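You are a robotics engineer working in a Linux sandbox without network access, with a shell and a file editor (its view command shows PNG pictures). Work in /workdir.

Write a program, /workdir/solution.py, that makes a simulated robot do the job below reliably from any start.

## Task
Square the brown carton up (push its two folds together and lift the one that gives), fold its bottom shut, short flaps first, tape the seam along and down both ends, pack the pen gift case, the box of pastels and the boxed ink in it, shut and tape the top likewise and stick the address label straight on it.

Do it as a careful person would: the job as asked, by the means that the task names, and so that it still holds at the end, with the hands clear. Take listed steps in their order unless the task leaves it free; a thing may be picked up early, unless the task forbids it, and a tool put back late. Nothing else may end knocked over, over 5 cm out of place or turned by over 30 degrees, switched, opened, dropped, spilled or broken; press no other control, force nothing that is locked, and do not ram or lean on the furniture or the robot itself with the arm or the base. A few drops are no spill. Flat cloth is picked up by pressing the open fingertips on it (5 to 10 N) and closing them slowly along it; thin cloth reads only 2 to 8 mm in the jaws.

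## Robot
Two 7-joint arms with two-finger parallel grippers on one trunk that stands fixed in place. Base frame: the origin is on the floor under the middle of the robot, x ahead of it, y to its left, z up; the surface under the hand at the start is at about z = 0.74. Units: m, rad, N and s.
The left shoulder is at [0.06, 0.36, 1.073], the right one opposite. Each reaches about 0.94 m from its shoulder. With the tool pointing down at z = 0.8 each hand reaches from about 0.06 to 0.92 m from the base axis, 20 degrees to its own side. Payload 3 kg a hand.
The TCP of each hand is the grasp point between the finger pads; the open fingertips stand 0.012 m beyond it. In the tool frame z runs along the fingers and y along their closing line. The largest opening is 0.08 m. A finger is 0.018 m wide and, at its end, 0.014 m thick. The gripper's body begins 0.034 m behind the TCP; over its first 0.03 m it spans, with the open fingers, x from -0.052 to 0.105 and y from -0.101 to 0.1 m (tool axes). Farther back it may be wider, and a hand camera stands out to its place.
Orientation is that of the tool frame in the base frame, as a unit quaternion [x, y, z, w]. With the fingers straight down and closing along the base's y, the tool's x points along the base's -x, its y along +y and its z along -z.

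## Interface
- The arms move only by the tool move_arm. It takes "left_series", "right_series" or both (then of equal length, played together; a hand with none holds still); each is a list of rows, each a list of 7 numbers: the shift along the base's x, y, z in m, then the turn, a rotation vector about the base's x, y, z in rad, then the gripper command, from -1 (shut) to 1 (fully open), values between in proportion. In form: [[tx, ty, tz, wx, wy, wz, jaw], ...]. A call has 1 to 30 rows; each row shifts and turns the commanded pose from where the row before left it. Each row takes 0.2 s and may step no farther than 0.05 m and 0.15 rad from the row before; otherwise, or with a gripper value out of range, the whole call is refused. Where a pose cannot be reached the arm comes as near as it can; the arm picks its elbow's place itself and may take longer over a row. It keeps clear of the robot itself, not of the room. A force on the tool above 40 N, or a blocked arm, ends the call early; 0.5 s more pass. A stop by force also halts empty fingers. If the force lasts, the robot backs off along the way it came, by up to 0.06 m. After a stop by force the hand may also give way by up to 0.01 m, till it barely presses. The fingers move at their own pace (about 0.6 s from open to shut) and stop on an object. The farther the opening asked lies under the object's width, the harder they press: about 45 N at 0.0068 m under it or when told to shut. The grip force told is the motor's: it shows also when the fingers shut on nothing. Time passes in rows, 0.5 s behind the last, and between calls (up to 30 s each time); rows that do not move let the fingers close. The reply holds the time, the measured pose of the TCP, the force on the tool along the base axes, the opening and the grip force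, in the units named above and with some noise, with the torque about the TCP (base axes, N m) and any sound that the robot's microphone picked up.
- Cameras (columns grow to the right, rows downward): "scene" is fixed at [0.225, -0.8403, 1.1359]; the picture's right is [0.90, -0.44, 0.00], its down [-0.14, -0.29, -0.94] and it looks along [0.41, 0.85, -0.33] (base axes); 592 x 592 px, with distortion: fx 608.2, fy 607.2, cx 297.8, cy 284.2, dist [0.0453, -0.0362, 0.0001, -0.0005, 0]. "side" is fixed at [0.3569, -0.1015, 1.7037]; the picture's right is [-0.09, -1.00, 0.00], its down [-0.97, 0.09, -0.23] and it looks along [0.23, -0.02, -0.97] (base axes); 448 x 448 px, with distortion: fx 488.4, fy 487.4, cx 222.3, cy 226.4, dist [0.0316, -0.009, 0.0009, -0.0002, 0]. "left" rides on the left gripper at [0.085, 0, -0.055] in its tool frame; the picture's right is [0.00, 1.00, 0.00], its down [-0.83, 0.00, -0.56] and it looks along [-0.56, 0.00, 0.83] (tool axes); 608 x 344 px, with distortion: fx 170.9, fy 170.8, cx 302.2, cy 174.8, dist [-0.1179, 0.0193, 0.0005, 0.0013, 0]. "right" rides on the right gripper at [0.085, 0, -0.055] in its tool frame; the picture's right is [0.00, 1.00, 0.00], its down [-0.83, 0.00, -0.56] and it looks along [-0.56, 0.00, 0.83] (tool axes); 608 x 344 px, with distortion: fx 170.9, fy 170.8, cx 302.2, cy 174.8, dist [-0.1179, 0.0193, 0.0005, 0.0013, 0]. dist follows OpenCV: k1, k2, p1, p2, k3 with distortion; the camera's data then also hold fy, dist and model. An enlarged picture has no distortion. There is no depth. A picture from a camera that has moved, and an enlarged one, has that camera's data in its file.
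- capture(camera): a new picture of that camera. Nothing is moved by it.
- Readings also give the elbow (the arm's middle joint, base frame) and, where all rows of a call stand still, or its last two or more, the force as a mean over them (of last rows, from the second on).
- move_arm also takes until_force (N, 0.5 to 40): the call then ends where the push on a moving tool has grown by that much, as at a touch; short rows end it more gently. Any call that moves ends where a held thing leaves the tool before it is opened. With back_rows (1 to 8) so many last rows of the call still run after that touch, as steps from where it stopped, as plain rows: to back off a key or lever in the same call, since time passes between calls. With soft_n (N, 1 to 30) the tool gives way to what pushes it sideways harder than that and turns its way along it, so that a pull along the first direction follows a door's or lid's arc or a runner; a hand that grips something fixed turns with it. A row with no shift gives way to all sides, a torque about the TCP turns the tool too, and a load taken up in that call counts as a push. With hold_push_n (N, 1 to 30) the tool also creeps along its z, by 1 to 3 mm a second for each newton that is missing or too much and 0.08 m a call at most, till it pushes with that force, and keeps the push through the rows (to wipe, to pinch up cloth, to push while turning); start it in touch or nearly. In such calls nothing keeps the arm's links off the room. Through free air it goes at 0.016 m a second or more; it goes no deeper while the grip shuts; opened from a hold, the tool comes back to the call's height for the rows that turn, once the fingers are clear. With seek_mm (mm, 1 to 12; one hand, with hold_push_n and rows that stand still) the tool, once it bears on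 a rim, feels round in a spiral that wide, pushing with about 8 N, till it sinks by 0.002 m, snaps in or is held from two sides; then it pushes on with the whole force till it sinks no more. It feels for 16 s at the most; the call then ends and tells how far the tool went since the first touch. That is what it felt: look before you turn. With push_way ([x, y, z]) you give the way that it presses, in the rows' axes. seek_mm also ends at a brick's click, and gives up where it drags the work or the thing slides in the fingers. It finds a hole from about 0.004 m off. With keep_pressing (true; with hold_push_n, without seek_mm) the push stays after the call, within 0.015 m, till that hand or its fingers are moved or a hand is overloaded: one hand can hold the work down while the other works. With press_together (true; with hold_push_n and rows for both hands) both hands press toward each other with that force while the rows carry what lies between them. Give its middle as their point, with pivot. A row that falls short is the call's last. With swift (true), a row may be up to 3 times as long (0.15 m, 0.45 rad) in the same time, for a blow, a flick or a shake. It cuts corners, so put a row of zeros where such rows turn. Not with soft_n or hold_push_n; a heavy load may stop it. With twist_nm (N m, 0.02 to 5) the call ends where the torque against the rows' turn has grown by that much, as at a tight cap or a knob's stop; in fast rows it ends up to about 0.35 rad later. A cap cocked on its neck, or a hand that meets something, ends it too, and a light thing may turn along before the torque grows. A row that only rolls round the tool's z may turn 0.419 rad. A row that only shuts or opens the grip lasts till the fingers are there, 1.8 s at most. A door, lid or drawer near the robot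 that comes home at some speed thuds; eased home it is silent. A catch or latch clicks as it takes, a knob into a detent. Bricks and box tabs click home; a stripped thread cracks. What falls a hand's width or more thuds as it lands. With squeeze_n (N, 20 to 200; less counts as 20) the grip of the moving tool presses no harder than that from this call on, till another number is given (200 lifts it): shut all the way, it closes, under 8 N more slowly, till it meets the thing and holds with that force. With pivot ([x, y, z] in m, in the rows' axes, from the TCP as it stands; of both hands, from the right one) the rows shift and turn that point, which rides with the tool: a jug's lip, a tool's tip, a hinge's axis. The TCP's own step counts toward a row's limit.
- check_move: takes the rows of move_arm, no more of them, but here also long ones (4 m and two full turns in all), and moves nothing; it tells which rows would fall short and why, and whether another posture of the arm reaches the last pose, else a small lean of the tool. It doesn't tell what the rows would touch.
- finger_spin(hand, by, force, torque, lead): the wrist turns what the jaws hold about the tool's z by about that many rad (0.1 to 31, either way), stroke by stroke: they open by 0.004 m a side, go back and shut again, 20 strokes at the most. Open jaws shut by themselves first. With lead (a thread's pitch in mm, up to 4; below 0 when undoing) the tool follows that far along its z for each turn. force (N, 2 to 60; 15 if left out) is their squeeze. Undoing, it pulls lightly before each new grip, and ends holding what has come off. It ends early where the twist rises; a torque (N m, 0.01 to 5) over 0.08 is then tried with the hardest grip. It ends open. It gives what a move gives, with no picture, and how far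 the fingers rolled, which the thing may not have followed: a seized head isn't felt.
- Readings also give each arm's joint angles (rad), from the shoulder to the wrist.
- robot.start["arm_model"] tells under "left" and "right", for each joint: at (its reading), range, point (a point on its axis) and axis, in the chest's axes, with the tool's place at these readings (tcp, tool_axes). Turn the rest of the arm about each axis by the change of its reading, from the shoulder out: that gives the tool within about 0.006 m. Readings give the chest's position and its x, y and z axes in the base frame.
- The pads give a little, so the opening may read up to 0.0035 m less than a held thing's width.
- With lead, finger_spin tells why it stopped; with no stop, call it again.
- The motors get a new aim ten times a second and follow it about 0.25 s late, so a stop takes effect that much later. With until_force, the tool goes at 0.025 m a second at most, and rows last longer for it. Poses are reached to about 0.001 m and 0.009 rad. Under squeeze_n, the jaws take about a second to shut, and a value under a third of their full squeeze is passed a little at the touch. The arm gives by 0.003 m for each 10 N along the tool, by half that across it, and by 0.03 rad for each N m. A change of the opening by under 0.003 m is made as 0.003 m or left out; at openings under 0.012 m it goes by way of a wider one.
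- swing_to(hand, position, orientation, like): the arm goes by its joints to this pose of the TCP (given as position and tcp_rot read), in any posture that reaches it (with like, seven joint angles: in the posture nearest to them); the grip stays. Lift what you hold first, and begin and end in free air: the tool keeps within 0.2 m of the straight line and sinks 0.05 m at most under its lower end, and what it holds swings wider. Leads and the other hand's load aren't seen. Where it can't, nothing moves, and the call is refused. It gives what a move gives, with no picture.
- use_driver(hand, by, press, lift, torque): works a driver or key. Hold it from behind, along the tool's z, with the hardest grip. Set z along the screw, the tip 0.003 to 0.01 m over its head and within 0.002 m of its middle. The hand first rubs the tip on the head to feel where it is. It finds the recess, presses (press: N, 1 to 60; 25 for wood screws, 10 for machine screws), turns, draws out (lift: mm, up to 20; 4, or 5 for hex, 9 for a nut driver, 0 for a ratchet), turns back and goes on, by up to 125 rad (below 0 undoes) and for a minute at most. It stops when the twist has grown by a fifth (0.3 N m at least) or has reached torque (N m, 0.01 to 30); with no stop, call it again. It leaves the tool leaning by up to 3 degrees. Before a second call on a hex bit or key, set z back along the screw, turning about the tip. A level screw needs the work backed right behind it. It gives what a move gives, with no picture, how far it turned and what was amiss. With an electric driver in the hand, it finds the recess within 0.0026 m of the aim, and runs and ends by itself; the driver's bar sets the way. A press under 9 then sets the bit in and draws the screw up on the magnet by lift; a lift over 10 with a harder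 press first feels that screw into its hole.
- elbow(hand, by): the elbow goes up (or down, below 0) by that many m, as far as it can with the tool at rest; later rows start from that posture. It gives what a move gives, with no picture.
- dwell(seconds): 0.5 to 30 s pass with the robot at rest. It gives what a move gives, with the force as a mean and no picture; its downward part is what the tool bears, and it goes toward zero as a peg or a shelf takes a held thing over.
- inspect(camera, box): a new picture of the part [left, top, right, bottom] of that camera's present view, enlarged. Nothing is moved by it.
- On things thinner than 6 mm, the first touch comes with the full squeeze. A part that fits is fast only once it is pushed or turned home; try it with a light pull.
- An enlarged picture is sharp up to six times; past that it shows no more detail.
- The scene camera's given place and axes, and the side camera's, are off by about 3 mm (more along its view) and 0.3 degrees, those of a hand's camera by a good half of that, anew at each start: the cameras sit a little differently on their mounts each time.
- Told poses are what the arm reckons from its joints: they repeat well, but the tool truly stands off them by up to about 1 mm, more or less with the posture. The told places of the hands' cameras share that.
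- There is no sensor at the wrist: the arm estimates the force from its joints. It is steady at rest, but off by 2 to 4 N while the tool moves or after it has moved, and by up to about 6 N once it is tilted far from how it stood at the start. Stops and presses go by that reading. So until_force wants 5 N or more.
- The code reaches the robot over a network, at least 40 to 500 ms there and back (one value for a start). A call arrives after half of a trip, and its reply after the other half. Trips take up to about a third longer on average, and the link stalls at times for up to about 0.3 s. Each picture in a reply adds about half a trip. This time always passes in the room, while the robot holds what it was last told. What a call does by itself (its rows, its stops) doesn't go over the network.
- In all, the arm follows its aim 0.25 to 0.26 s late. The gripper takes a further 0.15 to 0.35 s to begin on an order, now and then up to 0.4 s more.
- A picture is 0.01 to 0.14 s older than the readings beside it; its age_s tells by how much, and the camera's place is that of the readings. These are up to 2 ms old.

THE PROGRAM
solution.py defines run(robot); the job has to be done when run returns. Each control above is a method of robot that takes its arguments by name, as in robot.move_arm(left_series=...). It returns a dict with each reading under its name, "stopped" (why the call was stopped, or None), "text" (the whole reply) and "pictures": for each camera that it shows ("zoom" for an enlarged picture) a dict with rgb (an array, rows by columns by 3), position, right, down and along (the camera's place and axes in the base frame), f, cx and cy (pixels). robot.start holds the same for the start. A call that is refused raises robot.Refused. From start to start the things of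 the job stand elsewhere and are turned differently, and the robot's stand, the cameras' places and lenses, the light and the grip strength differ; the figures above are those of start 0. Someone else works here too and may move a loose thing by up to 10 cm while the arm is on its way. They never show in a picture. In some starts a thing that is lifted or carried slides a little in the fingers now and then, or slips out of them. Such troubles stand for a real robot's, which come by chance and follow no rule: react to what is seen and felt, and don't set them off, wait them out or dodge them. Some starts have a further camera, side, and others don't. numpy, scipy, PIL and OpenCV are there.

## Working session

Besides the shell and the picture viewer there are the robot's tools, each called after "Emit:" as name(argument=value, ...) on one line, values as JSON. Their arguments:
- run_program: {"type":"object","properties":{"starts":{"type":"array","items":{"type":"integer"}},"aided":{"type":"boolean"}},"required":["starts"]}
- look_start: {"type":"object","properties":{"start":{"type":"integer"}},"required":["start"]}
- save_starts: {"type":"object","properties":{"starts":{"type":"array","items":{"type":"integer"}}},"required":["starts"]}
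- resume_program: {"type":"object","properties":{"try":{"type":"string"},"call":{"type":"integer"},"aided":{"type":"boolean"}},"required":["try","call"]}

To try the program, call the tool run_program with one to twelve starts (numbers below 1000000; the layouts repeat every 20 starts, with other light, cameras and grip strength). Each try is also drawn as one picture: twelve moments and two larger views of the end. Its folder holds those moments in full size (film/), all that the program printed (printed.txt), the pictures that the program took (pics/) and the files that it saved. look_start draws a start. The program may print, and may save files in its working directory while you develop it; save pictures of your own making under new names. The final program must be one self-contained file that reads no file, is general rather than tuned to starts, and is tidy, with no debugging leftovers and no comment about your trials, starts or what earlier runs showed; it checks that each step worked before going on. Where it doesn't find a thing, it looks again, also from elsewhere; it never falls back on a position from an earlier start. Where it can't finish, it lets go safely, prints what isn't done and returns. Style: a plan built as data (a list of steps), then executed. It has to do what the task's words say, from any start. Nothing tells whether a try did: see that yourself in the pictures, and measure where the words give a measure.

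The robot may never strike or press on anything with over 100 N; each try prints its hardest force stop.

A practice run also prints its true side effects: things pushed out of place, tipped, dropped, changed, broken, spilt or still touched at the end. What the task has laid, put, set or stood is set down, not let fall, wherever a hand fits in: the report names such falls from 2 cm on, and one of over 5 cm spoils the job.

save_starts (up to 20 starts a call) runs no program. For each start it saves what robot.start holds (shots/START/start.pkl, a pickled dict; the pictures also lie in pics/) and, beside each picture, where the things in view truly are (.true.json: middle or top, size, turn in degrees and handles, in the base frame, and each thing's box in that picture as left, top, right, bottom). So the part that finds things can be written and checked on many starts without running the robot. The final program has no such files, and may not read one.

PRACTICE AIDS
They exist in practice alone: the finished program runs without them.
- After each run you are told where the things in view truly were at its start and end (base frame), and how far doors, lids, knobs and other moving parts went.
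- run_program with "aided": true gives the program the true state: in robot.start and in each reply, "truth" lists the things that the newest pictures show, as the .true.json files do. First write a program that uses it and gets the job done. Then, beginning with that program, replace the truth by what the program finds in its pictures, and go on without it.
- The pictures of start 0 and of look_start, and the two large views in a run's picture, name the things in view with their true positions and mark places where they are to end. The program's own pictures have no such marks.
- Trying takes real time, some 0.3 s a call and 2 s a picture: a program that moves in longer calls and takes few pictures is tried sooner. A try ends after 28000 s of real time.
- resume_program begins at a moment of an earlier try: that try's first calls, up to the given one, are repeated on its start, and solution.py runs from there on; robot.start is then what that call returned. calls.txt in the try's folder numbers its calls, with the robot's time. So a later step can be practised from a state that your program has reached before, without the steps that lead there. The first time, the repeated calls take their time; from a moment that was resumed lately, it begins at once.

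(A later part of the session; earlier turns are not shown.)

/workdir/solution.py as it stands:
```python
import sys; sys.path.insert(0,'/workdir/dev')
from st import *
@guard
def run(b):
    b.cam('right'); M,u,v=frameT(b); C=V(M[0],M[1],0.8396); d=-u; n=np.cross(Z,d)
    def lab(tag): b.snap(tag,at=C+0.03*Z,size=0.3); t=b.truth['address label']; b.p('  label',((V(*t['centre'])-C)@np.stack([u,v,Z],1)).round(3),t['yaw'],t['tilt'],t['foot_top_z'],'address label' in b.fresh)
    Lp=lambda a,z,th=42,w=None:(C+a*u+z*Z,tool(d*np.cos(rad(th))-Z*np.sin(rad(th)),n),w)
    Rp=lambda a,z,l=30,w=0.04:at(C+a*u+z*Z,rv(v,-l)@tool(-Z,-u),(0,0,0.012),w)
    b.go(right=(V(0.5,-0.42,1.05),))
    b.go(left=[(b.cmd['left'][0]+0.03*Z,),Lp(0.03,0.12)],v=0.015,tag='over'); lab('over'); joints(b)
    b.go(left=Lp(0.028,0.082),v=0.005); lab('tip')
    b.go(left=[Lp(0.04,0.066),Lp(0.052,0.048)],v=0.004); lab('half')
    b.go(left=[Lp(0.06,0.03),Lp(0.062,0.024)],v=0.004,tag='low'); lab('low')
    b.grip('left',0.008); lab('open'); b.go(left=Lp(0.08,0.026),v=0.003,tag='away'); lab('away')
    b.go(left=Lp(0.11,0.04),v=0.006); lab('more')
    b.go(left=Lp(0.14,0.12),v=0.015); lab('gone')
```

```bash
cd /workdir; for n in 071 072 073 074 077 078 080 082 083 084 085; do echo "## $n: $(head -3 runs/${n}_start15/printed.txt | tr '\n' ' ' | cut -c1-100)"; tail -n +5 runs/${n}_start15/solution.py; done
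```

```text
## 071: 
    M=V(0.4985,-0.202,0.859); u,v=dirs(204.5); T=u; top=M[2]+0.0496; G=ingun(0,-1,0.06,0); C=V(M[0],M[1],top)
    P=lambda a,z,psi=8,s=0:gunpose(C+a*T+z*Z+s*v,T,psi,G)
    p,R=lookp(C-0.2*v+0.06*Z,C,20); b.go(left=[(p+0.05*Z,R,0.08),(p,)],right=(None,))
    def look(n,a):
        c=b.snap(n,cam='left',at=C+a*T,size=0.16)
    a=-0.085; z=0.0095
    def roll(a0,n,step):
        out=[]
        for k in range(1,n+1):
            r=b.r.move_arm(right_series=[[*map(float,T*step),0,0,0,-1]]); b.note(r); out.append(f"{(a0+k*step)*1000:.0f}:{r['right_contact_force'][2]:.0f}"+('R' if r.get('heard') else ''))
        b.cmd['right']=P(a0+n*step,z); b.p(*out); return a0+n*step
    b.go(right=P(a,z),v=0.004,w=0.04,tag='start')
    a=roll(a,10,0.005); look('first',a)
    for gap in(0.014,0.028):
        b.go(right=[P(a,0.018),P(a+gap,0.018),P(a+gap,z)],v=0.004,tag=f'gap {gap}'); a+=gap
        a=roll(a,6,0.007); look('gap',a)
    b.go(right=P(a,0.04),v=0.005,tag='lift'); look('lift',a)
## 072: 
    M=V(0.4985,-0.202,0.859); u,v=dirs(204.5); T=u; top=M[2]+0.0496; G=ingun(0,-1,0.06,0); C=V(M[0],M[1],top)
    P=lambda a,z,psi,s=0:gunpose(C+a*T+z*Z+s*v,T,psi,G)
    H=lambda up:at(M-0.04*u+(0.0496+up)*Z,rv(v,-6)@tool(-Z,u),(0,0,0.012),0.06)
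    b.go(left=[H(0.08),H(0.01)],right=P(0.1,0.005,50),v=0.02,tag='left on'); b.go(left=H(-0.01),right=(None,),v=0.004,tag='hold')
    hold=dict(left=H(-0.01)); show=b.show; b.show=lambda *a,**k:None
    way=[(104,5,50),(108,5,50),(111,5,50),(113.5,4.5,51),(115.5,3,53),(117,1,55),(117.5,-2,57),(116.5,-5,60),(115,-8,63),(114,-12,65)]+[(114,z,68) for z in range(-17,-63,-5)]
    for a,z,psi in way:
        r=b.go(right=P(a/1000,z/1000,psi),v=0.003,w=0.04,**hold); F=b.force('right')-V(0,2,-7); FL=b.force('left')
        b.p(a,z,psi,f"T{F@T:.0f} Z{F[2]:.0f} L{FL@T:.0f} o{r['right_opening']*1000:.1f}",r.get('heard') or '')
    b.show=show
    b.go(right=P(0.121,-0.062,55),v=0.008,w=0.06,tag='lean',**hold)
    b.go(right=P(0.124,-0.066,42),v=0.008,w=0.06,tag='lean',**hold)
    b.go(right=P(0.14,-0.07,42),v=0.004,**hold)
    b.go(right=[P(0.14,0.05,35)],left=H(0.05),v=0.02)
    b.go(right=[P(0.0,0.1,10,0.15)],left=(b.cmd['left'][0]+0.05*Z-0.12*v,),v=0.02)
    b.snap('end',at=M+0.1*u+0.02*Z,size=0.2); b.carton()
## 073: 
    G=ingun(0,-1,0.06,0)
    putgun(b,G,V(0.516,-0.621,0.769),2); b.cam('left')
    flipv(b,204,(-0.02,0.01),-45,1,enter=True)
    flipv(b,204,(-0.034,0.018),-90,1,t1=8)
## 074: 
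    movegood(b,'boxed ink',(0.585,0.11)); b.go(left=(V(0.45,0,1.02),DOWN)); b.cam('left')
    flipv(b,204,(-0.02,0.01),-45,1,enter=True)
    flipv(b,204,(-0.034,0.018),-90,1,t1=8)
## 077: 
    pack(b,'pen gift case',0.066,0.004,13,-0.047,0.021,10,0.809,270)
    pack(b,'box of pastels',0.036,0.004,25,0.045,-0.017,190,0.809,300)
    pack(b,'boxed ink',0,-0.006,0,-0.003,-0.016,0,0.7705+0.046,200)
## 078: 
    pack(b,'box of pastels',0.036,0.004,25,0.045,-0.017,-170,0.809,130)
    pack(b,'boxed ink',0,-0.006,0,-0.003,-0.016,0,0.7705+0.046,180)
## 080: 
    b.cam('left'); M,u,v=frameT(b); M[2]=0.79
    b.go(left=shortq(M,u,v,-15,up=0.12)['left'])
    shorts2(b,M,u,v,146,12,dv=-0.01,lean=8); M,u,v=frameT(b); M[2]=0.79
    longs2(b,M,u,v); b.snap('end',at=M,size=0.5)
## 082: 
    b.cam('left'); M,u,v=frameT(b); M[2]=0.79
    b.go(right=(M+0.2*v+0.25*Z,tool(-Z,-v)),left=(M-0.14*v+0.25*Z,tool(-Z,-v)))
    b.go(right=(M+0.2*v+0.25*Z,tool(-Z,u)))
    longs2(b,M,u,v); b.snap('end',at=M,size=0.5)
## 083: 
    lam=np.interp(phi,[-80,-45,-15],[42,42,22]); r=np.interp(phi,[-80,-50,0,90],[0.058,0.056,0.056,0.046])
    for h,sg in(('left',-1),('right',1)):
        P=M+sg*du*u+sg*(0.0716-r*s+0.0076*c+out)*v+(0.048+r*c+0.0076*s+up)*Z
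        o[h]=at(P,rv(u,-sg*lam)@tool(-Z,sg*v),(-0.003,0,0.0055),0.08)
    return o
@guard
def run(b):
    b.cam('left'); M,u,v=frameT(b); M[2]=0.79
    b.go(right=(M+0.2*v+0.25*Z,tool(-Z,-v)),left=(M-0.14*v+0.25*Z,tool(-Z,-v)))
    b.go(right=(M+0.2*v+0.25*Z,tool(-Z,u)))
    P=lambda *a,**k:scoop3(M,u,v,*a,**k)
    b.go(**P(-95,up=0.14,out=0.03),tag='over'); joints(b)
    b.go(**P(-95,out=0.03),v=0.015,tag='beside'); joints(b); b.go(**P(-95),v=0.006,tag='under'); b.snap('under',at=M,size=0.6); b.carton()
    for a0 in (-90,-70,-50,-30):
        b.go(**both([P(a) for a in np.arange(a0,a0+16,5)]),v=0.006,w=0.05,tag=f'to{a0+15}'); b.cam('left'); b.carton()
    b.snap('mid',at=M,size=0.6)
    b.go(**both([P(a) for a in np.arange(-10,91,5)]),v=0.008,w=0.05,tag='to90'); b.cam('left'); b.carton(); joints(b); b.wait(8)
    b.go(**both([P(a) for a in np.arange(80,29,-10)]+[P(20,up=0.06),P(0,up=0.08,du=0.1)]),v=0.015,tag='off'); b.cam('left'); b.carton(); frameT(b)
    b.snap('end',at=M,size=0.5)
## 084: 
    b.cam('left'); M,u,v=frameT(b); M[2]=0.79; T=u; top=M[2]+0.0496; G=ingun(0,-1,0.06,0); C=V(M[0],M[1],top)
    P=lambda a,z,psi,s=0:gunpose(C+a*T+z*Z+s*v,T,psi,G)
    H=lambda *a,**k:holdT(M,u,v,*a,**k)
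    b.go(left=(M-0.12*v+0.25*Z,tool(-Z,-v)),right=(M+0.25*v+0.25*Z,tool(-Z,u)))
    b.go(left=(M-0.2*v+0.25*Z,tool(-Z,u))); joints(b)
    getgun(b,G,P(0.0,0.1,0,0.12)); joints(b)
    b.go(right=[P(-0.135,0.1,-8)],v=0.02,tag='above'); joints(b)
    b.go(right=[P(-0.135,-0.05,-8)],v=0.015,tag='beside'); joints(b); b.snap('beside',at=M,size=0.7)
    b.go(left=[H(35,0.04,up=0.08),H(35,0.04,up=0.015)],tag='left over'); b.go(left=[H(a,0.04) for a in range(35,91,11)],v=0.008,tag='shut'); b.cam('left'); b.carton()
    b.go(left=H(90,0.04,up=-0.009),v=0.003,tag='hold'); b.snap('hold',at=M,size=0.5); b.carton()
## 085: 
    M=V(0.5097,-0.211,0.79); u,v=dirs(199.5); T=u; top=M[2]+0.0496; G=ingun(0,-1,0.06,0); C=V(M[0],M[1],top)
    P=lambda a,z,psi,s=0:gunpose(C+a*T+z*Z+s*v,T,psi,G)
    H=lambda *a,**k:holdT(M,u,v,*a,**k)
    hold=dict(left=H(90,0.04,up=-0.009)); b.w['left']=0.039
    b.go(right=P(-0.10,-0.05,-8),v=0.002,until_force=5,tag='touch',**hold)
    a=(b.cmd['right'][0]-P(0,-0.05,-8)[0])@T; b.p('a',a); a+=0.004
    b.go(right=P(a,-0.05,-8),v=0.003,tag='press',**hold)
    b.go(right=P(a,-0.03,-8),v=0.005,tag='up',**hold)
    b.go(right=P(a,-0.005,-8),v=0.005,tag='up',**hold)
    b.go(right=[P(a,0.008,-8),P(a+0.003,0.019,-8),P(-0.095,0.022,-5)],v=0.004,w=0.05,tag='corner',**hold)
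    b.go(right=P(-0.095,0.0,-5),v=0.002,until_force=6,tag='down',**hold)
    z=(b.cmd['right'][0]-P(-0.095,0,-5)[0])@Z; b.p('z',z); z-=0.002
    b.go(right=P(-0.085,z,-2),v=0.004,w=0.04,tag='top',**hold); b.snap('top',at=M,size=0.4); b.carton()
    b.go(left=[H(90,0.04,up=0.03),(H(90,0.04,up=0.08)[0]-0.15*v,)],right=(None,),v=0.02,tag='left off'); b.cam('left'); b.carton()
    b.go(right=[P(-0.04,z,3),P(0.0,z,6)],v=0.008,w=0.04,tag='seam')
    b.go(right=[P(0.05,z,12),P(0.095,z,20)],v=0.008,w=0.04,tag='seam'); joints(b)
    b.go(right=P(0.1,0.005,50),v=0.008,w=0.05,tag='lean'); joints(b); b.snap('lean',at=M,size=0.6); b.carton()
    H=lambda up:at(M-0.04*u+(0.0496+up)*Z,rv(v,-6)@tool(-Z,u),(0,0,0.012),0.06)
    b.go(left=[H(0.08),H(0.01)],right=P(0.1,0.005,50),v=0.02,tag='left on'); b.go(left=H(-0.01),right=(None,),v=0.004,tag='hold')
    hold=dict(left=H(-0.01)); show=b.show; b.show=lambda *a,**k:None
    way=[(104,5,50),(108,5,50),(111,5,50),(113.5,4.5,51),(115.5,3,53),(117,1,55),(117.5,-2,57),(116.5,-5,60),(115,-8,63),(114,-12,65)]+[(114,z,68) for z in range(-17,-63,-9)]
    for a,z,psi in way:
        r=b.go(right=P(a/1000,z/1000,psi),v=0.003,w=0.04,**hold); F=b.force('right')-V(0,2,-7); FL=b.force('left')
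        b.p(a,z,psi,f"T{F@T:.0f} Z{F[2]:.0f} L{FL@T:.0f} o{r['right_opening']*1000:.1f}",r.get('heard') or '')
    b.show=show; joints(b)
    b.go(right=P(0.121,-0.062,55),v=0.008,w=0.06,tag='lean',**hold)
    b.go(right=P(0.124,-0.066,42),v=0.008,w=0.06,tag='lean',**hold)
    b.go(right=P(0.14,-0.07,42),v=0.004,**hold)
    b.go(right=[P(0.14,0.05,35)],left=H(0.05),v=0.02)
    b.go(right=[P(0.0,0.1,10,0.15)],left=(b.cmd['left'][0]+0.1*Z-0.05*v,),v=0.02)
    b.snap('end',at=M+0.05*u+0.02*Z,size=0.3); b.snap('end','left',at=M+0.05*Z,size=0.3); b.carton()
```

```bash
cd /workdir; for n in 088 089 090 091; do echo "## $n"; tail -n +3 runs/${n}_start15/solution.py; done; cut -c1-170 runs/089_start15/log.txt | head -70
```

```text
## 088
@guard
def run(b):
    M=V(0.5097,-0.211,0.79); u,v=dirs(199.5); T=u; top=M[2]+0.0496; G=ingun(0,-1,0.06,0); C=V(M[0],M[1],top)
    P=lambda a,z,psi,s=0:gunpose(C+a/1000*T+z/1000*Z+s*v,T,psi,G)
    H=lambda up:at(M-0.065*u+(0.0496+up)*Z,rv(v,-10)@tool(-Z,u),(0,0,0.012),0.06)
    hold=dict(left=H(-0.011)); b.show=lambda *a,**k:None; line=[]
    b.go(left=H(0.01),right=(None,)); b.go(**hold,right=(None,),v=0.004)
    def go(*pts,v=0.004,w=0.06):
        r=b.go(right=[P(*p) for p in pts],v=v,w=w,**hold); F=b.force('right')-V(1,2,-7.5); h=str(r.get('heard') or '')
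        line.append(f"{pts[-1][0]:.0f},{pts[-1][1]:.0f}:{F@T:.0f}/{F[2]:.0f}"+'R'*h.count('rip')+'S'*h.count('snap')); return F@T,F[2]
    def wall(a,z):
        for k in range(1,4):
            ft,fz=go((a,z-12*k,68))
            if fz>9: go((a+8,z-12*k,68)); break
            a+=np.clip((ft-6)*0.6,-2,2)
        go((121,-60,55),(124,-64,42),(140,-68,42),(140,40,50),(80,30,55),v=0.012)
    def fresh(psi,z):
        go((78,2,55)); go((104,z,psi))
    def B(psi,off):
        for a,z in[(112,0),(117,-4),(120,-9),(118,-12),(114,-16)]: go((a+off,z,psi),v=0.002)
        wall(114+off/2,-16)
    for i,(psi,off) in enumerate([(72,0),(72,3),(72,-3),(72,6),(82,0),(82,3),(60,0),(60,3)]):
        try:
            if i: fresh(psi,2)
            else: go((104,2,psi))
            B(psi,off)
        finally: b.p(psi,off,f"o{b.last['right_opening']*1000:.1f}",*line); line.clear()
    b.cam('left'); boxfit(b)
    b.go(right=[P(100,100,10,0.15)],left=(b.cmd['left'][0]+0.1*Z-0.05*v,),v=0.02)
    b.snap('end',at=M+0.05*u+0.02*Z,size=0.3)
## 089
@guard
def run(b):
    M=V(0.5097,-0.211,0.79); u,v=dirs(199.5); T=u; top=M[2]+0.0496; G=ingun(0,-1,0.06,0); C=V(M[0],M[1],top)
    P=lambda a,z,psi,s=0:gunpose(C+a/1000*T+z/1000*Z+s*v,T,psi,G)
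    H=lambda up:at(M-0.065*u+(0.0496+up)*Z,rv(v,-10)@tool(-Z,u),(0,0,0.012),0.06)
    hold=dict(left=H(-0.011)); b.show=lambda *a,**k:None; line=[]
    b.go(left=H(0.01),right=(None,)); b.go(**hold,right=(None,),v=0.004)
    def go(*pts,v=0.004,w=0.06):
        r=b.go(right=[P(*p) for p in pts],v=v,w=w,**hold); F=b.force('right')-V(1,2,-7.5); h=str(r.get('heard') or '')
        line.append(f"{pts[-1][0]:.0f},{pts[-1][1]:.0f}:{F@T:.0f}/{F[2]:.0f}"+'R'*h.count('rip')+'S'*h.count('snap')); return F@T,F[2]
    def wall(a,z):
        for k in range(1,4):
            ft,fz=go((a,z-12*k,68))
            if fz>9: go((a+8,z-12*k,68)); break
            a+=np.clip((ft-6)*0.6,-2,2)
        go((121,-60,55),(124,-64,42),(140,-68,42),(145,16,66),(86,16,68),v=0.012)
    def fresh(psi,z):
        go((86,3,66)); go((104,z,psi))
    def B(psi,off):
        for a,z in[(112,0),(117,-4),(120,-9),(118,-12),(114,-16)]: go((a+off,z,psi),v=0.002)
        wall(114+off/2,-16)
    for i,(psi,off) in enumerate([(72,3),(72,-3),(72,6),(82,0),(82,3),(60,0),(60,3)]):
        try:
            if i: fresh(psi,2)
            else: go((104,2,psi))
            B(psi,off)
        finally: b.p(psi,off,f"o{b.last['right_opening']*1000:.1f}",*line); line.clear()
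    b.cam('left'); boxfit(b)
    b.go(right=[P(100,100,10,0.15)],left=(b.cmd['left'][0]+0.1*Z-0.05*v,),v=0.02)
    b.snap('end',at=M+0.05*u+0.02*Z,size=0.3)
## 090
@guard
def run(b):
    M=V(0.5097,-0.211,0.79); u,v=dirs(199.5); T=u; top=M[2]+0.0496; G=ingun(0,-1,0.06,0); C=V(M[0],M[1],top)
    P=lambda a,z,psi,s=0:gunpose(C+a/1000*T+z/1000*Z+s*v,T,psi,G)
    H=lambda up:at(M-0.065*u+(0.0496+up)*Z,rv(v,-10)@tool(-Z,u),(0,0,0.012),0.06)
    hold=dict(left=H(-0.011)); b.show=lambda *a,**k:None; line=[]
    b.go(left=H(0.01),right=(None,)); b.go(**hold,right=(None,),v=0.004)
    def go(*pts,v=0.004,w=0.06,log=True):
        r=b.go(right=[P(*p) for p in pts],v=v,w=w,**hold); F=b.force('right')-V(1,2,-7.5); h=str(r.get('heard') or '')
        s='R'*h.count('rip')+'S'*h.count('snap')
        line.append(f"{pts[-1][0]:.0f},{pts[-1][1]:.0f}:{F@T:.0f}/{F[2]:.0f}"+s if log else s); return F@T,F[2]
    def cut():
        go((121,-42,55),(123,-43,42),v=0.012,w=0.12,log=0); go((140,-44,42),(145,50,50),v=0.012,log=0); go((145,16,68),(90,16,68),v=0.015,w=0.1,log=0)
    def loose(psi=72):
        go((107,2,psi)); go((112,16,psi),(126,5,psi),(126,-10,psi),log=0); go((115,-10,psi)); go((115,-24,68)); go((115,-40,68))
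    def feed(psi=72):
        a,z=109,1.5; go((a,z,psi))
        while a<128:
            a+=2; z=max(z-1.7,-10); ft,fz=go((a,z,psi),v=0.002)
            if fz<3.5 and ft<4 and a>112: break
        z=min(z-2,-9); go((a,z,psi),log=0); a-=4; ft,fz=go((a,z-2,psi),v=0.002)
        for z in(-16,-28,-40):
            a+=np.clip((ft-6)*0.5,-2,2); ft,fz=go((a,z,68))
    go((102,5,68)); go((102,16,68),(145,16,68)); cut(); line.clear()
    for f in(loose,feed):
        for a0 in(72,77,81,86,90):
            try: go((a0,16,68),log=0); go((a0,3,68)); f(); cut()
            finally: b.p(f.__name__,*[x for x in line if x]); line.clear()
    b.cam('left'); boxfit(b)
## 091
@guard
def run(b):
    M=V(0.5097,-0.211,0.79); u,v=dirs(199.5); T=u; top=M[2]+0.0496; G=ingun(0,-1,0.06,0); C=V(M[0],M[1],top)
    P=lambda a,z,psi,s=0:gunpose(C+a/1000*T+z/1000*Z+s*v,T,psi,G)
    H=lambda up:at(M-0.065*u+(0.0496+up)*Z,rv(v,-10)@tool(-Z,u),(0,0,0.012),0.06)
    hold=dict(left=H(-0.011)); b.show=lambda *a,**k:None; line=[]
    b.go(left=H(0.01),right=(None,)); b.go(**hold,right=(None,),v=0.004)
    def go(*pts,v=0.004,w=0.06,log=True):
        r=b.go(right=[P(*p) for p in pts],v=v,w=w,**hold); F=b.force('right')-V(1,2,-7.5); h=str(r.get('heard') or '')
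        s='R'*h.count('rip')+'S'*h.count('snap')
        line.append(f"{pts[-1][0]:.0f},{pts[-1][1]:.0f}:{F@T:.0f}/{F[2]:.0f}"+s if log else s); return F@T,F[2]
    def cut():
        go((121,-42,55),(123,-43,42),v=0.012,w=0.12,log=0); go((135,-44,42),(132,40,32),v=0.012,log=0); go((100,16,50),(90,16,68),v=0.015,w=0.1,log=0)
    def loose(psi=68):
        go((107,2,psi)); go((112,16,psi),(126,5,psi),(126,-10,psi),log=0); go((115,-10,psi)); go((115,-24,68)); go((115,-40,68))
    def feed(psi=68):
        a,z=109,1.5; go((a,z,psi))
        while a<128:
            a+=2; z=max(z-1.7,-10); ft,fz=go((a,z,psi),v=0.002)
            if fz<3.5 and ft<4 and a>112: break
        z=min(z-2,-9); go((a,z,psi),log=0); a-=4; ft,fz=go((a,z-2,psi),v=0.002)
        for z in(-16,-28,-40):
            a+=np.clip((ft-6)*0.5,-2,2); ft,fz=go((a,z,68))
    go((102,16,55),(126,16,55),(126,-42,55)); cut(); line.clear()
    for f in(loose,feed):
        for a0 in(72,77,81,86,90):
            try: go((a0,16,68),log=0); go((a0,3,68)); f(); cut()
            finally: b.p(f.__name__,*[x for x in line if x]); line.clear()
    b.cam('left'); boxfit(b)
72 3 o22.1 104,2:-1/9 115,0:6/8 120,-4:1/1R 123,-9:-0/1 121,-12:2/1 117,-16:6/2 116,-28:10/2R 118,-40:1/1 116,-52:5/3RRS 86,16:1/0
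72 -3 o22.1 86,3:0/8RS 104,2:-1/7R 109,0:0/8 114,-4:9/11 117,-9:7/12 115,-12:15/17 111,-16:22/20 112,-28:30/24 120,-28:11/11 86,16:0/2R
72 6 o22.1 86,3:0/6R 104,2:3/6R 118,0:-2/1 123,-4:-1/-0 126,-9:-0/0 124,-12:0/1 120,-16:-0/2 117,-28:0/0 115,-40:-1/0 113,-52:2/2RRS 86,16:-0/1
82 0 o22.1 86,3:1/9RS 104,2:3/6R 112,0:-2/2 117,-4:-1/2 120,-9:-1/2 118,-12:-0/1 114,-16:0/1 114,-28:1/-0R 112,-40:2/1R 110,-52:7/0RRS 86,16:-1/0
82 3 o22.1 86,3:-0/8RS 104,2:2/4R 115,0:-0/1 120,-4:-3/2 123,-9:-7/5 121,-12:-4/2 117,-16:-1/0 116,-28:1/-1 114,-40:-0/1 112,-52:3/2RRS 86,16:1/1
60 0 o22.1 86,3:1/8RS 104,2:-1/8 112,0:-2/0 117,-4:-1/0 120,-9:-1/1 118,-12:-1/0 114,-16:-0/1 114,-28:-0/0 112,-40:2/0 110,-52:8/0RRS 86,16:1/-0
60 3 o22.1 86,3:1/7RS 104,2:-1/8R 115,0:-0/-1 120,-4:0/-0 123,-9:0/2 121,-12:-1/1 117,-16:-0/1 116,-28:0/0 114,-40:0/0 112,-52:5/2RRS 86,16:-0/-1
   box M[ 0.516 -0.209  0.79 ] a[ 0.94  0.33 -0.  ] b[ 0.33 -0.94 -0.  ] th87.7 8e-07
```

```bash
cd /workdir; cut -c1-200 runs/091_start15/log.txt; echo; cut -c1-200 runs/085_start15/log.txt | head -24; echo; tail -n +3 runs/092_start15/solution.py; cut -c1-180 runs/092_start15/log.txt; for n in 05 06; do for d in runs/${n}*; do echo "$d $(wc -c < $d/solution.py) $(wc -l < $d/calls.txt)"; done; done | tr '\n' ';'
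```

```text
loose 72,3:-0/10R 107,2:-2/8R 115,-10:8/2R 115,-24:9/1R 115,-40:8/1R
loose 77,3:0/8RS 107,2:-2/8R 115,-10:10/2R 115,-24:9/2R 115,-40:9/-0R
loose 81,3:-1/6RS 107,2:-1/6R 115,-10:10/2R 115,-24:9/3R 115,-40:8/3R
loose 86,3:-1/4RS 107,2:-2/5R 115,-10:10/2R 115,-24:10/2R 115,-40:10/2R
loose 90,3:0/4 107,2:0/4RS 115,-10:11/1R 115,-24:8/1R 115,-40:10/3R
feed 72,3:-2/4S 109,2:-2/7R 111,-0:-1/8 113,-2:2/9 115,-4:7/8 117,-5:6/10 119,-7:4/0R 115,-11:9/0 116,-16:8/1 117,-28:6/1R 117,-40:6/2R RS
feed 77,3:-1/5R 109,2:-2/8R 111,-0:-0/10 113,-2:2/10 115,-4:4/11 117,-5:7/10 119,-7:6/11 121,-9:2/1R 117,-13:6/3 117,-16:5/3 117,-28:9/1R 118,-40:7/2R S
feed 81,3:0/4 109,2:-1/5R 111,-0:-0/8 113,-2:0/9 115,-4:1/11 117,-5:5/12 119,-7:7/11 121,-9:8/11 123,-10:1/2R 119,-14:8/2 120,-16:7/1 120,-28:7/2R 121,-40:5/1 RS
feed 86,3:0/5R 109,2:-1/7R 111,-0:-0/8 113,-2:-1/9 115,-4:0/10 117,-5:3/11 119,-7:4/12 121,-9:9/12 123,-10:6/11 125,-10:0/-0 121,-14:7/1R 122,-16:7/1 122,-28:6/2R 122,-40:5/1 RS
feed 90,3:1/4R 109,2:-2/5R 111,-0:-1/8 113,-2:-2/9 115,-4:-2/10 117,-5:0/11 119,-7:2/12 121,-9:5/12 123,-10:7/10 125,-10:-1/1 121,-14:7/2R 122,-16:5/2 121,-28:7/2R 122,-40:6/2 RS
   box M[ 0.513 -0.211  0.79 ] a[ 0.94  0.33 -0.  ] b[ 0.33 -0.94  0.  ] th87.8 1e-06

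[769] touch |L 471,-226,855 e0,0,0 0d F-1,2,5 |R 693,-148,956 e0,0,0 0d F1,2,-7 o22.1/42 STOP row 5 (left hand): F changed by as much as was a
a -0.13070252866228443
[771] press |L 471,-226,853 e0,-1,10 0d F-1,4,21 |R 688,-147,957 e0,1,0 0d F1,2,-6 o22.1/42
[772] up |L 471,-226,853 e0,-1,10 0d F-1,5,22 |R 688,-147,977 e0,1,1 0d F1,3,-8 o22.1/42
[774] up |L 471,-226,853 e0,-1,10 0d F-1,5,21 |R 688,-147,1002 e0,1,0 0d F1,2,-9 o22.1/42
[779] corner |L 471,-226,853 e0,-1,10 0d F-1,5,22 |R 650,-161,1032 e0,0,1 0d F2,2,-8 o22.1/41
[781] down |L 471,-226,853 e0,0,0 0d F0,1,1 |R 651,-160,1022 e0,0,0 0d F2,2,-4 o22.1/42 STOP row 8 (right hand): F changed by as much as was  heard:rip
z 0.012761196499194938
[783] top |L 471,-226,853 e0,-1,10 0d F-3,4,19 |R 632,-168,1025 e0,0,2 0d F2,4,-2 o22.1/42
   carton : [0.484, -0.144, 0.79] yaw 20.0 tilt 90 | BBF=90 BTF=90 FBF=90 FTF=90 LTF=90 LW=88 RTF=90
[787] left off |L 420,-83,930 e0,1,-1 0d F1,1,-2 |R 632,-168,1025 e0,0,2 0d F2,3,-1 o22.1/42
   carton : [0.484, -0.144, 0.79] yaw 20.0 tilt 90 | BBF=90 BTF=90 FBF=90 FTF=90 LTF=90 LW=88 RTF=90
[791] seam |R 529,-204,1029 e0,0,1 0d F3,3,1 o22.1/42 heard:rip, rip, rip
[796] seam |R 398,-250,1027 e0,0,0 0d F1,1,-1 o22.1/42 heard:rip, rip, rip
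   q [ 0.94  0.24 -0.03  2.16 -0.19  0.71  1.4 ] [-1.16  0.11  0.9   2.51  1.01  1.82  0.17]
[799] lean |R 313,-280,987 e0,1,0 1d F2,3,-5 o21.9/42 heard:rip
   q [ 0.94  0.24 -0.03  2.16 -0.2   0.71  1.4 ] [-1.22  0.03  0.82  2.7   0.87  1.83 -0.56]
   carton : [0.484, -0.144, 0.79] yaw 20.0 tilt 90 | BBF=90 BTF=90 FBF=90 FTF=90 LTF=90 LW=88 RTF=90
[803] left on |L 547,-197,860 e-1,0,-2 0d F1,1,-1 |R 313,-280,987 e0,1,0 1d F2,3,-3 o21.9/42
[805] hold |L 548,-198,852 e-1,0,11 1d F-7,9,19 |R 313,-279,987 e-1,1,1 1d F2,3,-4 o21.9/42
104 5 50 T-2 Z3 L3 o21.9 
108 5 50 T-3 Z4 L4 o21.9 
111 5 50 T-2 Z4 L3 o21.9 
113.5 4.5 51 T-2 Z6 L3 o21.9 

@guard
def run(b):
    G=ingun(0,-1,0.06,0)
    putgun(b,G,V(0.516,-0.621,0.769),2)
    b.go(left=(V(0.5,0.05,1.02),tool(-Z,-X),0.08),right=(V(0.55,-0.35,1.05),DOWN,0.08)); b.cam('left'); t=b.truth['address label']; b.p(t)
    L=V(*t['centre']); d=dirs(near_yaw(t['yaw']+90,0,180))[0]; n=np.cross(Z,d)
    b.snap('label','left',at=L,size=0.2)
    th=40; R=tool(d*np.cos(rad(th))-Z*np.sin(rad(th)),n); p=L-0.047*d+0.002*Z
    q=np.array(b.last['left_joint angles'])
    for sg in(1,-1):
        Rk=tool(R[:,2],sg*n); b.p(sg,ARMS['left'].track(q,[(p-0.05*d+0.1*Z,Rk),(p,Rk)])[-1])
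    b.go(left=[(p-0.06*d+0.12*Z,R,0.04),(p-0.05*d,)],tag='before'); joints(b)
    b.go(left=(p,),v=0.008,tag='on'); b.snap('on',at=L,size=0.3); b.snap('on','left',at=L,size=0.2)
    b.grip('left',0,n=7); b.snap('shut',at=L,size=0.3); b.p(b.truth['address label'])
    b.go(left=(p+0.02*Z+0.003*d,),v=0.004,tag='peel'); b.snap('peel',at=L,size=0.3); b.p(b.truth['address label'])
    b.go(left=(p+0.06*Z+0.01*d,),v=0.004,tag='peel'); b.snap('peel',at=L,size=0.3); b.p(b.truth['address label'])
    b.go(left=(p+0.12*Z,),v=0.008,tag='peel'); b.snap('off',at=L+0.08*Z,size=0.3); b.snap('off','left'); b.p(b.truth['address label'])
[978] gun over |R 576,-618,888 e0,1,-1 0d F0,0,-5 o22.1/42
[980]  |R 576,-619,780 e0,0,-1 0d F0,0,-4 o22.1/41
[983] gun down |R 576,-619,769 e0,0,0 0d F-1,0,-2 o22.1/41 STOP row 6 (right hand): F changed by as much as was 
[985] grip |R 576,-619,769 e0,0,0 0d F0,0,-1
[987]  |R 576,-620,919 e0,-1,0 0d F0,1,-2
gun [[0.515, -0.621, 0.769]] 2.0 0
[990]  |L 500,49,1020 e0,-1,0 0d F0,2,-2 |R 550,-351,1049 e0,-1,-1 0d F1,0,-2
{'name': 'address label', 'centre': [0.676, 0.021, 0.815], 'size': [0.076, 0.114, 0.0], 'yaw': -76.0, 'tilt': 0, 'foot_top_z': [0.814, 0.816]}
1 (array([ 0.7168,  0.6694, -0.1033,  1.8858, -1.623 ,  0.581 ,  0.7695]), np.float64(5.150375375519149e-06), np.float64(1.044530363610565))
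-1 (array([ 1.7629,  1.4593, -1.0985,  1.9074,  1.2405,  0.236 ,  2.0149]), np.float64(0.00023030898062449331), np.float64(0.06207141121271942))
[997] before |L 582,-2,817 e0,0,0 0d F-2,2,0
   q [ 0.74  0.61 -0.04  1.99 -1.64  0.65  0.84] [-0.78 -0.2   0.77  2.29  0.17  1.   -0.11]
[999] on |L 631,10,817 e1,0,0 0d F-2,2,0
[1004] grip |L 634,10,833 e4,0,16 2d F-2,9,29 o0.9/42
{'name': 'address label', 'centre': [0.68, 0.022, 0.826], 'size': [0.076, 0.114, 0.0], 'yaw': -75.0, 'tilt': 0, 'foot_top_z': [0.815, 0.837]}
[1006] peel |L 633,10,836 e0,0,0 0d F-2,2,0 o0.4/42
{'name': 'address label', 'centre': [0.678, 0.022, 0.828], 'size': [0.076, 0.114, 0.0], 'yaw': -75.0, 'tilt': 3, 'foot_top_z': [0.815, 0.842]}
[1010] peel |L 640,12,876 e0,0,-1 0d F-2,1,-1 o0.4/42
{'name': 'address label', 'centre': [0.679, 0.023, 0.848], 'size': [0.076, 0.114, 0.0], 'yaw': -76.0, 'tilt': 36, 'foot_top_z': [0.815, 0.882]}
[1014] peel |L 631,10,936 e0,0,0 0d F-1,1,0 o0.4/42
{'name': 'address label', 'centre': [0.661, 0.018, 0.899], 'size': [0.076, 0.114, 0.0], 'yaw': -76.0, 'tilt': 51, 'foot_top_z': [0.856, 0.941]}
runs/050_start15 621 170;runs/051_start15 590 184;runs/052_start15 622 140;runs/053_start15 759 132;runs/054_start15 815 138;runs/055_start15 973 115;runs/056_start15 378 72;runs/057_start15 345 98;runs/058_start15 944 113;runs/059_start15 812 121;runs/060_start15 736 115;runs/061_start15 1608 135;runs/062_start15 1302 152;runs/063_start15 452 157;runs/064_start15 1345 154;runs/065_start15 1382 154;runs/066_start15 1364 154;runs/067_start15 1348 152;runs/068_start15 1315 151;runs/069_start15 1789 154;
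```

```bash
cd /workdir; for n in 051 052 055 056 057 058 059 060 061 062 063; do echo "## $n: $(grep -i -m1 -o 'resum.*' runs/${n}_start15/printed.txt runs/${n}_start15/calls.txt| cut -c1-80)"; tail -n +5 runs/${n}_start15/solution.py; done | cut -c1-250; sed -n 1,4p runs/063_start15/calls.txt | cut -c1-150
```

```text
## 051: 
    M=V(0.459,-0.32,0.859); u=V(0.01,-1,0); G=ingun(30); T=-u; top=M[2]+0.0496
    P=lambda a,z,psi:gunpose(V(M[0],M[1],top)+a*T+z*Z,T,psi,G)
    E=V(M[0],M[1],top)+0.12*T; b.show('start')
    def sn(n): b.snap(n,'left',at=E,size=0.13); b.carton()
    b.go(right=P(0.2,0.06,-30),v=0.01,tag='up'); sn('up'); joints(b)
    b.go(right=P(0.0,0.08,-15),v=0.01,tag='up'); sn('up'); joints(b)
    b.wait(5); sn('later')
    b.go(left=lookp(V(0.56,0.02,0.98),E,30),tag='look'); sn('end'); b.snap('sc',at=E,size=0.3)
## 052: 
    M=V(0.459,-0.32,0.859); u=V(0.01,-1,0); G=ingun(30); T=-u; top=M[2]+0.0496
    P=lambda a,z,psi:gunpose(V(M[0],M[1],top)+a*T+z*Z,T,psi,G)
    L=(None,); ps=-8
    b.go(right=[P(-0.16,0.0,ps),P(-0.135,-0.055,ps)],left=L,v=0.015)
    for k,a in enumerate((-0.1245,-0.1232,-0.122,-0.120,-0.118)):
        b.go(right=P(a,-0.055+k*0.01,ps),left=L,v=0.002,tag=f'in {a}'); b.go(right=P(a,-0.045+k*0.01,ps),left=L,v=0.002,tag='up'); b.go(right=[(None,)]*3,left=[L]*3,tag='still')
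        b.snap('up',at=M+0.11*u+0.02*Z,size=0.2)
    b.carton()
## 055: 
    M0=V(0.459,-0.32,0.859); a0=-89.4
    def fr(M,a): u=V(np.cos(rad(a)),np.sin(rad(a)),0); return M,u,np.cross(Z,u)
    b.go(right=(V(.5,-.62,1.05),DOWN),left=(None,))
    M1=V(0.47,-0.24,0.859)
    b.go(left=holdp(*fr(M0,a0),90,up=-0.005),v=0.003,tag='press')
    b.go(left=holdp(*fr(M1,a0),90,up=-0.005),v=0.006,tag='drag'); b.cam('left'); boxfit(b)
    for phi in(75,55): b.go(left=holdp(*fr(M1,a0),phi),v=0.01)
    b.go(left=[holdp(*fr(M1,a0),55,up=0.015),holdp(*fr(M1,a0),55,U=0.03,up=0.015)]); b.cam('left'); b.carton()
    b.go(left=[holdp(*fr(M1,a0),p,U=0.03) for p in(55,65,75,85)]+[holdp(*fr(M1,a0),90,U=0.03,up=-0.005)],v=0.006,tag='hold'); b.cam('left'); b.carton()
    for a in(-105,-120,-150):
        b.go(left=holdp(*fr(M1+(V(.01,.02,0) if a==-150 else 0),a),90,U=0.03,up=-0.005),v=0.004,w=0.05,tag=f'turn{a}'); b.cam('left'); boxfit(b)
    b.snap('turned',at=M1,size=0.5)
## 056: 
    M,u,v=upframe(b); top=shortp(M,u,v,-15,up=0.1)
    swing(b,'left',(V(.5,.05,1.05),DOWN),QDL); swing(b,'right',top['right'],QDR)
    pinchturn(b,M,u,v,(0.48,-0.22),205)
    M,u,v=frameT(b); b.snap('turned',at=M,size=0.5)
    shorts(b,M,u,v)
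    M,u,v=frameT(b); b.snap('shorts',at=M,size=0.5)
## 057: 
    b.cam('left'); M,u,v=frameT(b)
    b.go(left=(V(.5,.1,1.08),DOWN))
    pinchlong(b,M,u,v,(0.47,-0.27),260)
    M,u,v=frameT(b,260)
    pinchlong(b,M,u,v,(0.5,-0.2),205)
    M,u,v=frameT(b)
    longs(b,M,u,v)
    M,u,v=frameT(b); b.snap('longs',at=M,size=0.5)
## 058: 
    M=V(0.5,-0.2,0.859); u,v=dirs(203.8); T=u; top=M[2]+0.0496; G=ingun(0,-1,0.06,0)
    P=lambda a,z,psi,s=0:gunpose(V(M[0],M[1],top)+a*T+z*Z+s*v,T,psi,G)
    b.go(left=(V(.5,.1,1.08),DOWN),right=[(V(.5,-.55,1.05),down(60)),(V(.55,-.6,1.0),DOWN)]); b.cam('right')
    takegun2(b,G); joints(b)
    b.go(right=(b.cmd['right'][0]+0.15*Z,),v=0.02)
    b.go(right=P(-0.12,0.03,-15,0.2),v=0.02,w=0.08,tag='upright'); joints(b)
    H=lambda *a,**k:holdT(M,u,v,*a,**k)
    b.go(left=[H(40,0.04,up=0.05),H(40,0.04,up=0.01)],tag='above')
    b.go(left=[H(a,0.04) for a in np.arange(45,91,5)]+[H(90,0.04,up=-0.005)],v=0.005,tag='hold')
    hold=dict(left=(None,))
    b.go(right=[P(-0.145,0.02,-15,0.1),P(-0.145,0,-15),P(-0.135,-0.055,-15)],v=0.015,**hold,tag='pre'); joints(b)
    b.snap('pre',at=M,size=0.6); b.cam('left'); b.carton(); b.p(b.truth.get('blue tape gun'))
## 059: 
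    M=V(0.5,-0.2,0.859); u,v=dirs(203.8); T=u; top=M[2]+0.0496; G=ingun(0,-1,0.06,0)
    P=lambda a,z,psi,s=0:gunpose(V(M[0],M[1],top)+a*T+z*Z+s*v,T,psi,G)
    b.wait(1); b.cam('right')
    takegun2(b,G); joints(b)
    b.go(right=P(-0.10,0.0,-15,0.2),v=0.02,w=0.08,tag='upright'); joints(b)
    H=lambda *a,**k:holdT(M,u,v,*a,**k)
    b.go(left=[H(40,0.04,up=0.05),H(40,0.04,up=0.01)],tag='above')
    b.go(left=[H(a,0.04) for a in np.arange(45,91,5)]+[H(90,0.04,up=-0.008)],v=0.005,tag='hold')
    hold=dict(left=(None,))
    b.go(right=[P(-0.145,0.0,-15,0.1),P(-0.145,0,-15),P(-0.135,-0.055,-15)],v=0.015,**hold,tag='pre'); joints(b)
    b.snap('pre',at=M,size=0.6); b.cam('left'); b.carton(); b.p(b.truth.get('blue tape gun'))
## 060: 
    M=V(0.5,-0.2,0.859); u,v=dirs(203.8); T=u; top=M[2]+0.0496; G=ingun(0,-1,0.06,0)
    P=lambda a,z,psi,s=0:gunpose(V(M[0],M[1],top)+a*T+z*Z+s*v,T,psi,G)
    H=lambda *a,**k:holdT(M,u,v,*a,**k)
    getgun(b,G,P(-0.10,-0.08,-10,0.2)); joints(b)
    b.go(left=[H(40,0.04,up=0.05),H(40,0.04,up=0.01)],tag='above')
    b.go(left=[H(a,0.04) for a in np.arange(45,91,5)]+[H(90,0.04,up=-0.008)],v=0.005,tag='hold')
    hold=dict(left=(None,))
    b.go(right=[P(-0.145,-0.055,-15,0.12),P(-0.145,-0.055,-15),P(-0.135,-0.055,-15)],v=0.015,**hold,tag='pre'); joints(b)
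    b.snap('pre',at=M,size=0.6); b.cam('left'); b.carton(); b.p(b.truth.get('blue tape gun'))
## 061: 
    M=V(0.5,-0.2,0.859); u,v=dirs(203.8); T=u; top=M[2]+0.0496; G=ingun(0,-1,0.06,0)
    P=lambda a,z,psi,s=0:gunpose(V(M[0],M[1],top)+a*T+z*Z+s*v,T,psi,G)
    H=lambda *a,**k:holdT(M,u,v,*a,**k)
    hold=dict(left=(None,))
    if b.last['right_opening']<0.015: raise Abort
    b.go(left=H(90,0.04,up=-0.011),tag='more')
    b.go(right=P(-0.10,-0.055,-15),v=0.002,until_force=5,tag='touch',**hold)
    a=(b.cmd['right'][0]-P(0,-0.055,-15)[0])@T; b.p('a',a); a+=0.006
    b.go(right=P(a,-0.055,-15),v=0.003,tag='press',**hold)
    b.go(right=P(a,-0.03,-15),v=0.005,tag='up',**hold); b.cam('left'); b.carton()
    b.go(right=P(a,-0.005,-15),v=0.005,tag='up',**hold)
    b.go(right=[P(a,0.008,-15),P(a+0.003,0.017,-13),P(-0.095,0.02,-8)],v=0.004,w=0.05,tag='corner',**hold)
    b.go(right=P(-0.095,0.0,-8),v=0.002,until_force=6,tag='down',**hold)
    z=(b.cmd['right'][0]-P(-0.095,0,-8)[0])@Z; b.p('z',z); z-=0.002
    b.go(right=P(-0.085,z,-2),v=0.004,w=0.04,tag='top',**hold); b.snap('top',at=M,size=0.4); b.carton()
    b.go(left=[H(90,0.04,up=0.03),(H(90,0.04,up=0.08)[0]-0.15*v,)],right=(None,),v=0.02,tag='left off'); b.cam('left'); b.carton()
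    b.go(right=[P(-0.04,z,3),P(0.0,z,6)],v=0.008,w=0.04,tag='seam'); b.cam('left'); b.carton()
    b.go(right=[P(0.05,z,12),P(0.095,z,20)],v=0.008,w=0.04,tag='seam'); joints(b); b.snap('seam',at=M,size=0.4); b.carton()
    b.go(right=P(0.097,z,35),v=0.008,w=0.05,tag='lean'); b.go(right=P(0.1,z,50),v=0.008,w=0.05,tag='lean'); joints(b); b.snap('lean',at=M,size=0.6); b.carton()
## 062: 
    M=V(0.4985,-0.202,0.859); u,v=dirs(204.5); T=u; top=M[2]+0.0496; G=ingun(0,-1,0.06,0)
    P=lambda a,z,psi,s=0:gunpose(V(M[0],M[1],top)+a*T+z*Z+s*v,T,psi,G)
    H=lambda up:at(M-0.04*u+(0.0496+up)*Z,rv(T,8)@tool(-Z,u),(0,0,0.012),0.045)
    b.p(H(0)[1][:,2]@v)
    if b.last['right_opening']<0.015: raise Abort
    z=0.004
    b.go(left=[H(0.08),H(0.01)],right=P(0.1,z,50),v=0.02,tag='left on'); b.go(left=H(-0.006),right=(None,),v=0.004,tag='hold'); joints(b)
    hold=dict(left=H(-0.006))
    b.go(right=P(0.108,z,55),v=0.003,tag='edge',**hold)
    b.go(right=[P(0.108+0.005*np.sin(t),0.005*np.cos(t),55+deg(t)/9) for t in rad(V(30,60,90))]+[P(0.113,-0.008,65)],v=0.002,w=0.04,tag='corner',**hold); b.snap('corner',at=M+0.1*u,size=0.4); b.carton()
    for zz in(-0.025,-0.04,-0.058):
        b.go(right=P(0.112,zz,65),v=0.004,tag='down',**hold); b.cam('left'); b.carton(); b.p('   torque',b.last['right_torque'])
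    joints(b); b.snap('wall',at=M+0.1*u,size=0.4)
    b.go(right=P(0.116,-0.06,52),v=0.004,w=0.04,tag='lean',**hold)
    b.go(right=P(0.118,-0.065,42),v=0.004,w=0.04,tag='lean',**hold); b.snap('lean',at=M+0.1*u,size=0.4)
    b.go(right=P(0.118,-0.078,42),v=0.004,w=0.04,tag='pull',**hold); b.carton()
## 063: 
    M=V(0.4985,-0.202,0.859); u,v=dirs(204.5); T=u; top=M[2]+0.0496; G=ingun(0,-1,0.06,0)
    P=lambda a,z,psi,s=0:gunpose(V(M[0],M[1],top)+a*T+z*Z+s*v,T,psi,G)
    b.go(right=[P(0.135,-0.07,42),P(0.135,0.05,35),P(0.0,0.1,10,0.15)],left=(b.cmd['left'][0]+0.1*Z-0.12*v,),v=0.02)
    b.snap('end',at=M+0.1*u+0.02*Z,size=0.2); b.snap('top',cam='left',at=M+0.05*Z,size=0.3)
1 3.1 s move_arm
2 4.7 s move_arm
3 6.8 s move_arm
4 8.6 s move_arm
```

```bash
cd /workdir; grep -l "snap_open" runs/*/solution.py | tail -3; f=$(grep -l "snap_open" runs/*/solution.py | tail -1); tail -n +3 $f | cut -c1-200; cut -c1-190 $(dirname $f)/log.txt | head -90
```

```text
runs/021_start15/solution.py
def run(robot):
    b=Bot(robot); b.cam('scene')
    drag(b,(0.455,-0.2),-90)
    snap_open(b)
    if b.truth['left wall']['now']>8: overbend(b); boxfit(b)
[3] over | R [ 0.474 -0.324  0.77 ] e[-0.4  0.1  0.2] 0.3d F[-0.6  0.1 -0.3] o80.0/0
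[5] touch | R [ 0.474 -0.324  0.764] e[0. 0. 0.] 0.0d F[-1.1  0.3  0.1] o80.0/0 STOP row 3 (right hand): F changed by as much as was 
[7] drag | R [ 0.465 -0.349  0.764] e[-0.2  0.7  0.9] 0.1d F[0.1 3.  1.1] o80.0/0
   carton : [0.471, -0.272, 0.742] yaw -92.0 tilt 0 | LW=2 RW=2
[9] drag | R [ 0.455 -0.375  0.764] e[-0.2 -0.4  0.9] 0.1d F[-0.3  1.9  1.2] o80.0/0
[10] up | R [ 0.455 -0.375  0.863] e[-0.3 -0.2 -0.6] 0.1d F[-0.8  0.8  0.2] o80.0/0
   carton : [0.462, -0.291, 0.742] yaw -90.0 tilt 0 | LW=2 RW=2
[14]  | L [ 0.462 -0.167  0.876] e[0.3 0.7 0.2] 0.4d F[-0.6  0.5 -1.7] o49.9/0 | R [ 0.462 -0.55   0.876] e[-0.1 -0.2  0.4] 0.3d F[-1.3  0.8 -0.7] o49.9/0
[16]  | L [ 0.462 -0.167  0.758] e[0.3 0.9 0.1] 0.1d F[-1.5  0.8 -2. ] o49.9/0 | R [ 0.461 -0.55   0.756] e[-1.  -0.1  1.1] 0.3d F[-1.   0.3 -0.8] o49.9/0
[18]  | L [ 0.462 -0.167  0.754] e[0. 0. 0.] 0.0d F[-1.6  0.4 -1.4] o49.9/0 STOP row 5 (left hand): F changed by as much as was a
[20] in | L [ 0.465 -0.175  0.754] e[ 2.2  6.  -0.2] 0.8d F[-0.3 18.5  2.9] o49.9/0 | R [ 0.46  -0.543  0.757] e[-1.6 -6.7  1.4] 0.7d F[ -0.5 -17.7   0.4] o49.9/0
[23] up | R [ 0.461 -0.539  0.782] e[-1.1 -6.5  3. ] 0.5d F[  0.1 -16.3   1.2] o49.9/0
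   carton : [0.461, -0.29, 0.742] yaw -90.0 tilt 0 | LW=13 RW=13
[24] ease | L [ 0.463 -0.174  0.754] e[ 0.9  1.4 -0.2] 0.5d F[0.5 7.7 0.3] o49.9/0 | R [ 0.461 -0.54   0.781] e[-1.1 -2.3  1.1] 0.2d F[-0.7 -5.5 -0.9] o49.9/0
   carton : [0.46, -0.29, 0.743] yaw -90.0 tilt 1 | LW=10 RW=10
[27] arc | R [ 0.461 -0.518  0.833] e[-1.2 -2.2  2.2] 0.4d F[-1.9 -5.7  1.1] o49.9/0
   carton : [0.459, -0.29, 0.742] yaw -90.0 tilt 0 | LW=36 RW=36
[30] rel | R [ 0.461 -0.561  0.788] e[-0.8 -0.3  0.9] 0.3d F[-0.8  0.3 -0.1] o49.9/0
   carton : [0.459, -0.292, 0.742] yaw -90.0 tilt 0 | LW=12 RW=12
[32] seat | R [ 0.458 -0.558  0.764] e[-1.3 -0.4  0.9] 0.3d F[-1.4  0.4 -0.4] o49.9/0
[36] to50 | L [ 0.462 -0.216  0.754] e[-0.4 -0.4  0.1] 0.3d F[ 0.7  0.4 -1. ] o49.9/0 | R [ 0.458 -0.543  0.842] e[-1.  -0.1  0.4] 0.2d F[-1.5  1.5  0.7] o49.9/0
   carton : [0.459, -0.332, 0.742] yaw -90.0 tilt 0 | LW=10 RW=10
[38] to74 | L [ 0.462 -0.237  0.754] e[ 0.  -0.8 -0.1] 0.2d F[-0.1  0.7 -2.3] o49.9/0 | R [ 0.458 -0.528  0.87 ] e[-1.3 -0.3  1.4] 0.2d F[-1.5  0.2 -0.5] o49.9/0
   carton : [0.459, -0.352, 0.742] yaw -90.0 tilt 0 | LW=10 RW=10
[40] to97 | L [ 0.462 -0.237  0.754] e[ 0.1 -0.8 -0.1] 0.2d F[ 0.1  0.6 -2.3] o49.9/0 | R [ 0.458 -0.5    0.874] e[-0.7 -0.1  1.3] 0.2d F[-1.3  0.2  0. ] o49.9/0
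   carton : [0.459, -0.352, 0.742] yaw -90.0 tilt 0 | LW=10 RW=10
[41] press | R [ 0.457 -0.503  0.867] e[-1.6 -0.4  0.7] 0.3d F[-0.2  0.9  1.1] o49.9/0
   carton : [0.459, -0.352, 0.742] yaw -90.0 tilt 0 | LW=10 RW=10
[45] left off | L [ 0.462 -0.176  0.954] e[-0.5 -0.3  0.3] 0.2d F[-0.6 -0.4 -1.8] o49.9/0
[45]  | R [ 0.458 -0.503  0.867] e[-1.5 -0.2  0.8] 0.3d F[-1.1  1.   0.2] o49.9/0
   carton : [0.459, -0.352, 0.742] yaw -90.0 tilt 0 | LW=10 RW=10
[47] to122 | R [ 0.458 -0.447  0.85 ] e[-1.1 -0.2  0.8] 0.2d F[-0.4  0.3  0.5] o49.9/0
   carton : [0.459, -0.352, 0.742] yaw -90.0 tilt 0 | LW=10 RW=10
[50] to142 | R [ 0.458 -0.429  0.817] e[-1.1 -0.   0.6] 0.3d F[ 0.5  0.4 -0.5] o49.9/0
   carton : [0.459, -0.352, 0.742] yaw -90.0 tilt 0 | LW=10 RW=10
[53] back122 | R [ 0.458 -0.45   0.852] e[-1.3 -0.2  1.1] 0.3d F[-0.6  0.8 -0.7] o49.9/0
   carton : [0.459, -0.352, 0.742] yaw -90.0 tilt 0 | LW=10 RW=10
[56] back92 | R [ 0.457 -0.519  0.873] e[-1.8 -0.1  1.1] 0.3d F[-1.6  0.6  0.9] o49.9/0
   carton : [0.459, -0.352, 0.742] yaw -90.0 tilt 0 | LW=10 RW=10
[59] off | R [ 0.457 -0.601  0.935] e[-1.6 -0.1  0.9] 0.2d F[-0.4  0.7  0.6] o49.9/0
   carton : [0.459, -0.352, 0.742] yaw -90.0 tilt 0 | LW=10 RW=10
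   box M[ 0.459 -0.421  0.759] a[ 0.   -1.    0.02] b[ 0.   -0.02 -1.  ] th1.5 9e-04
```

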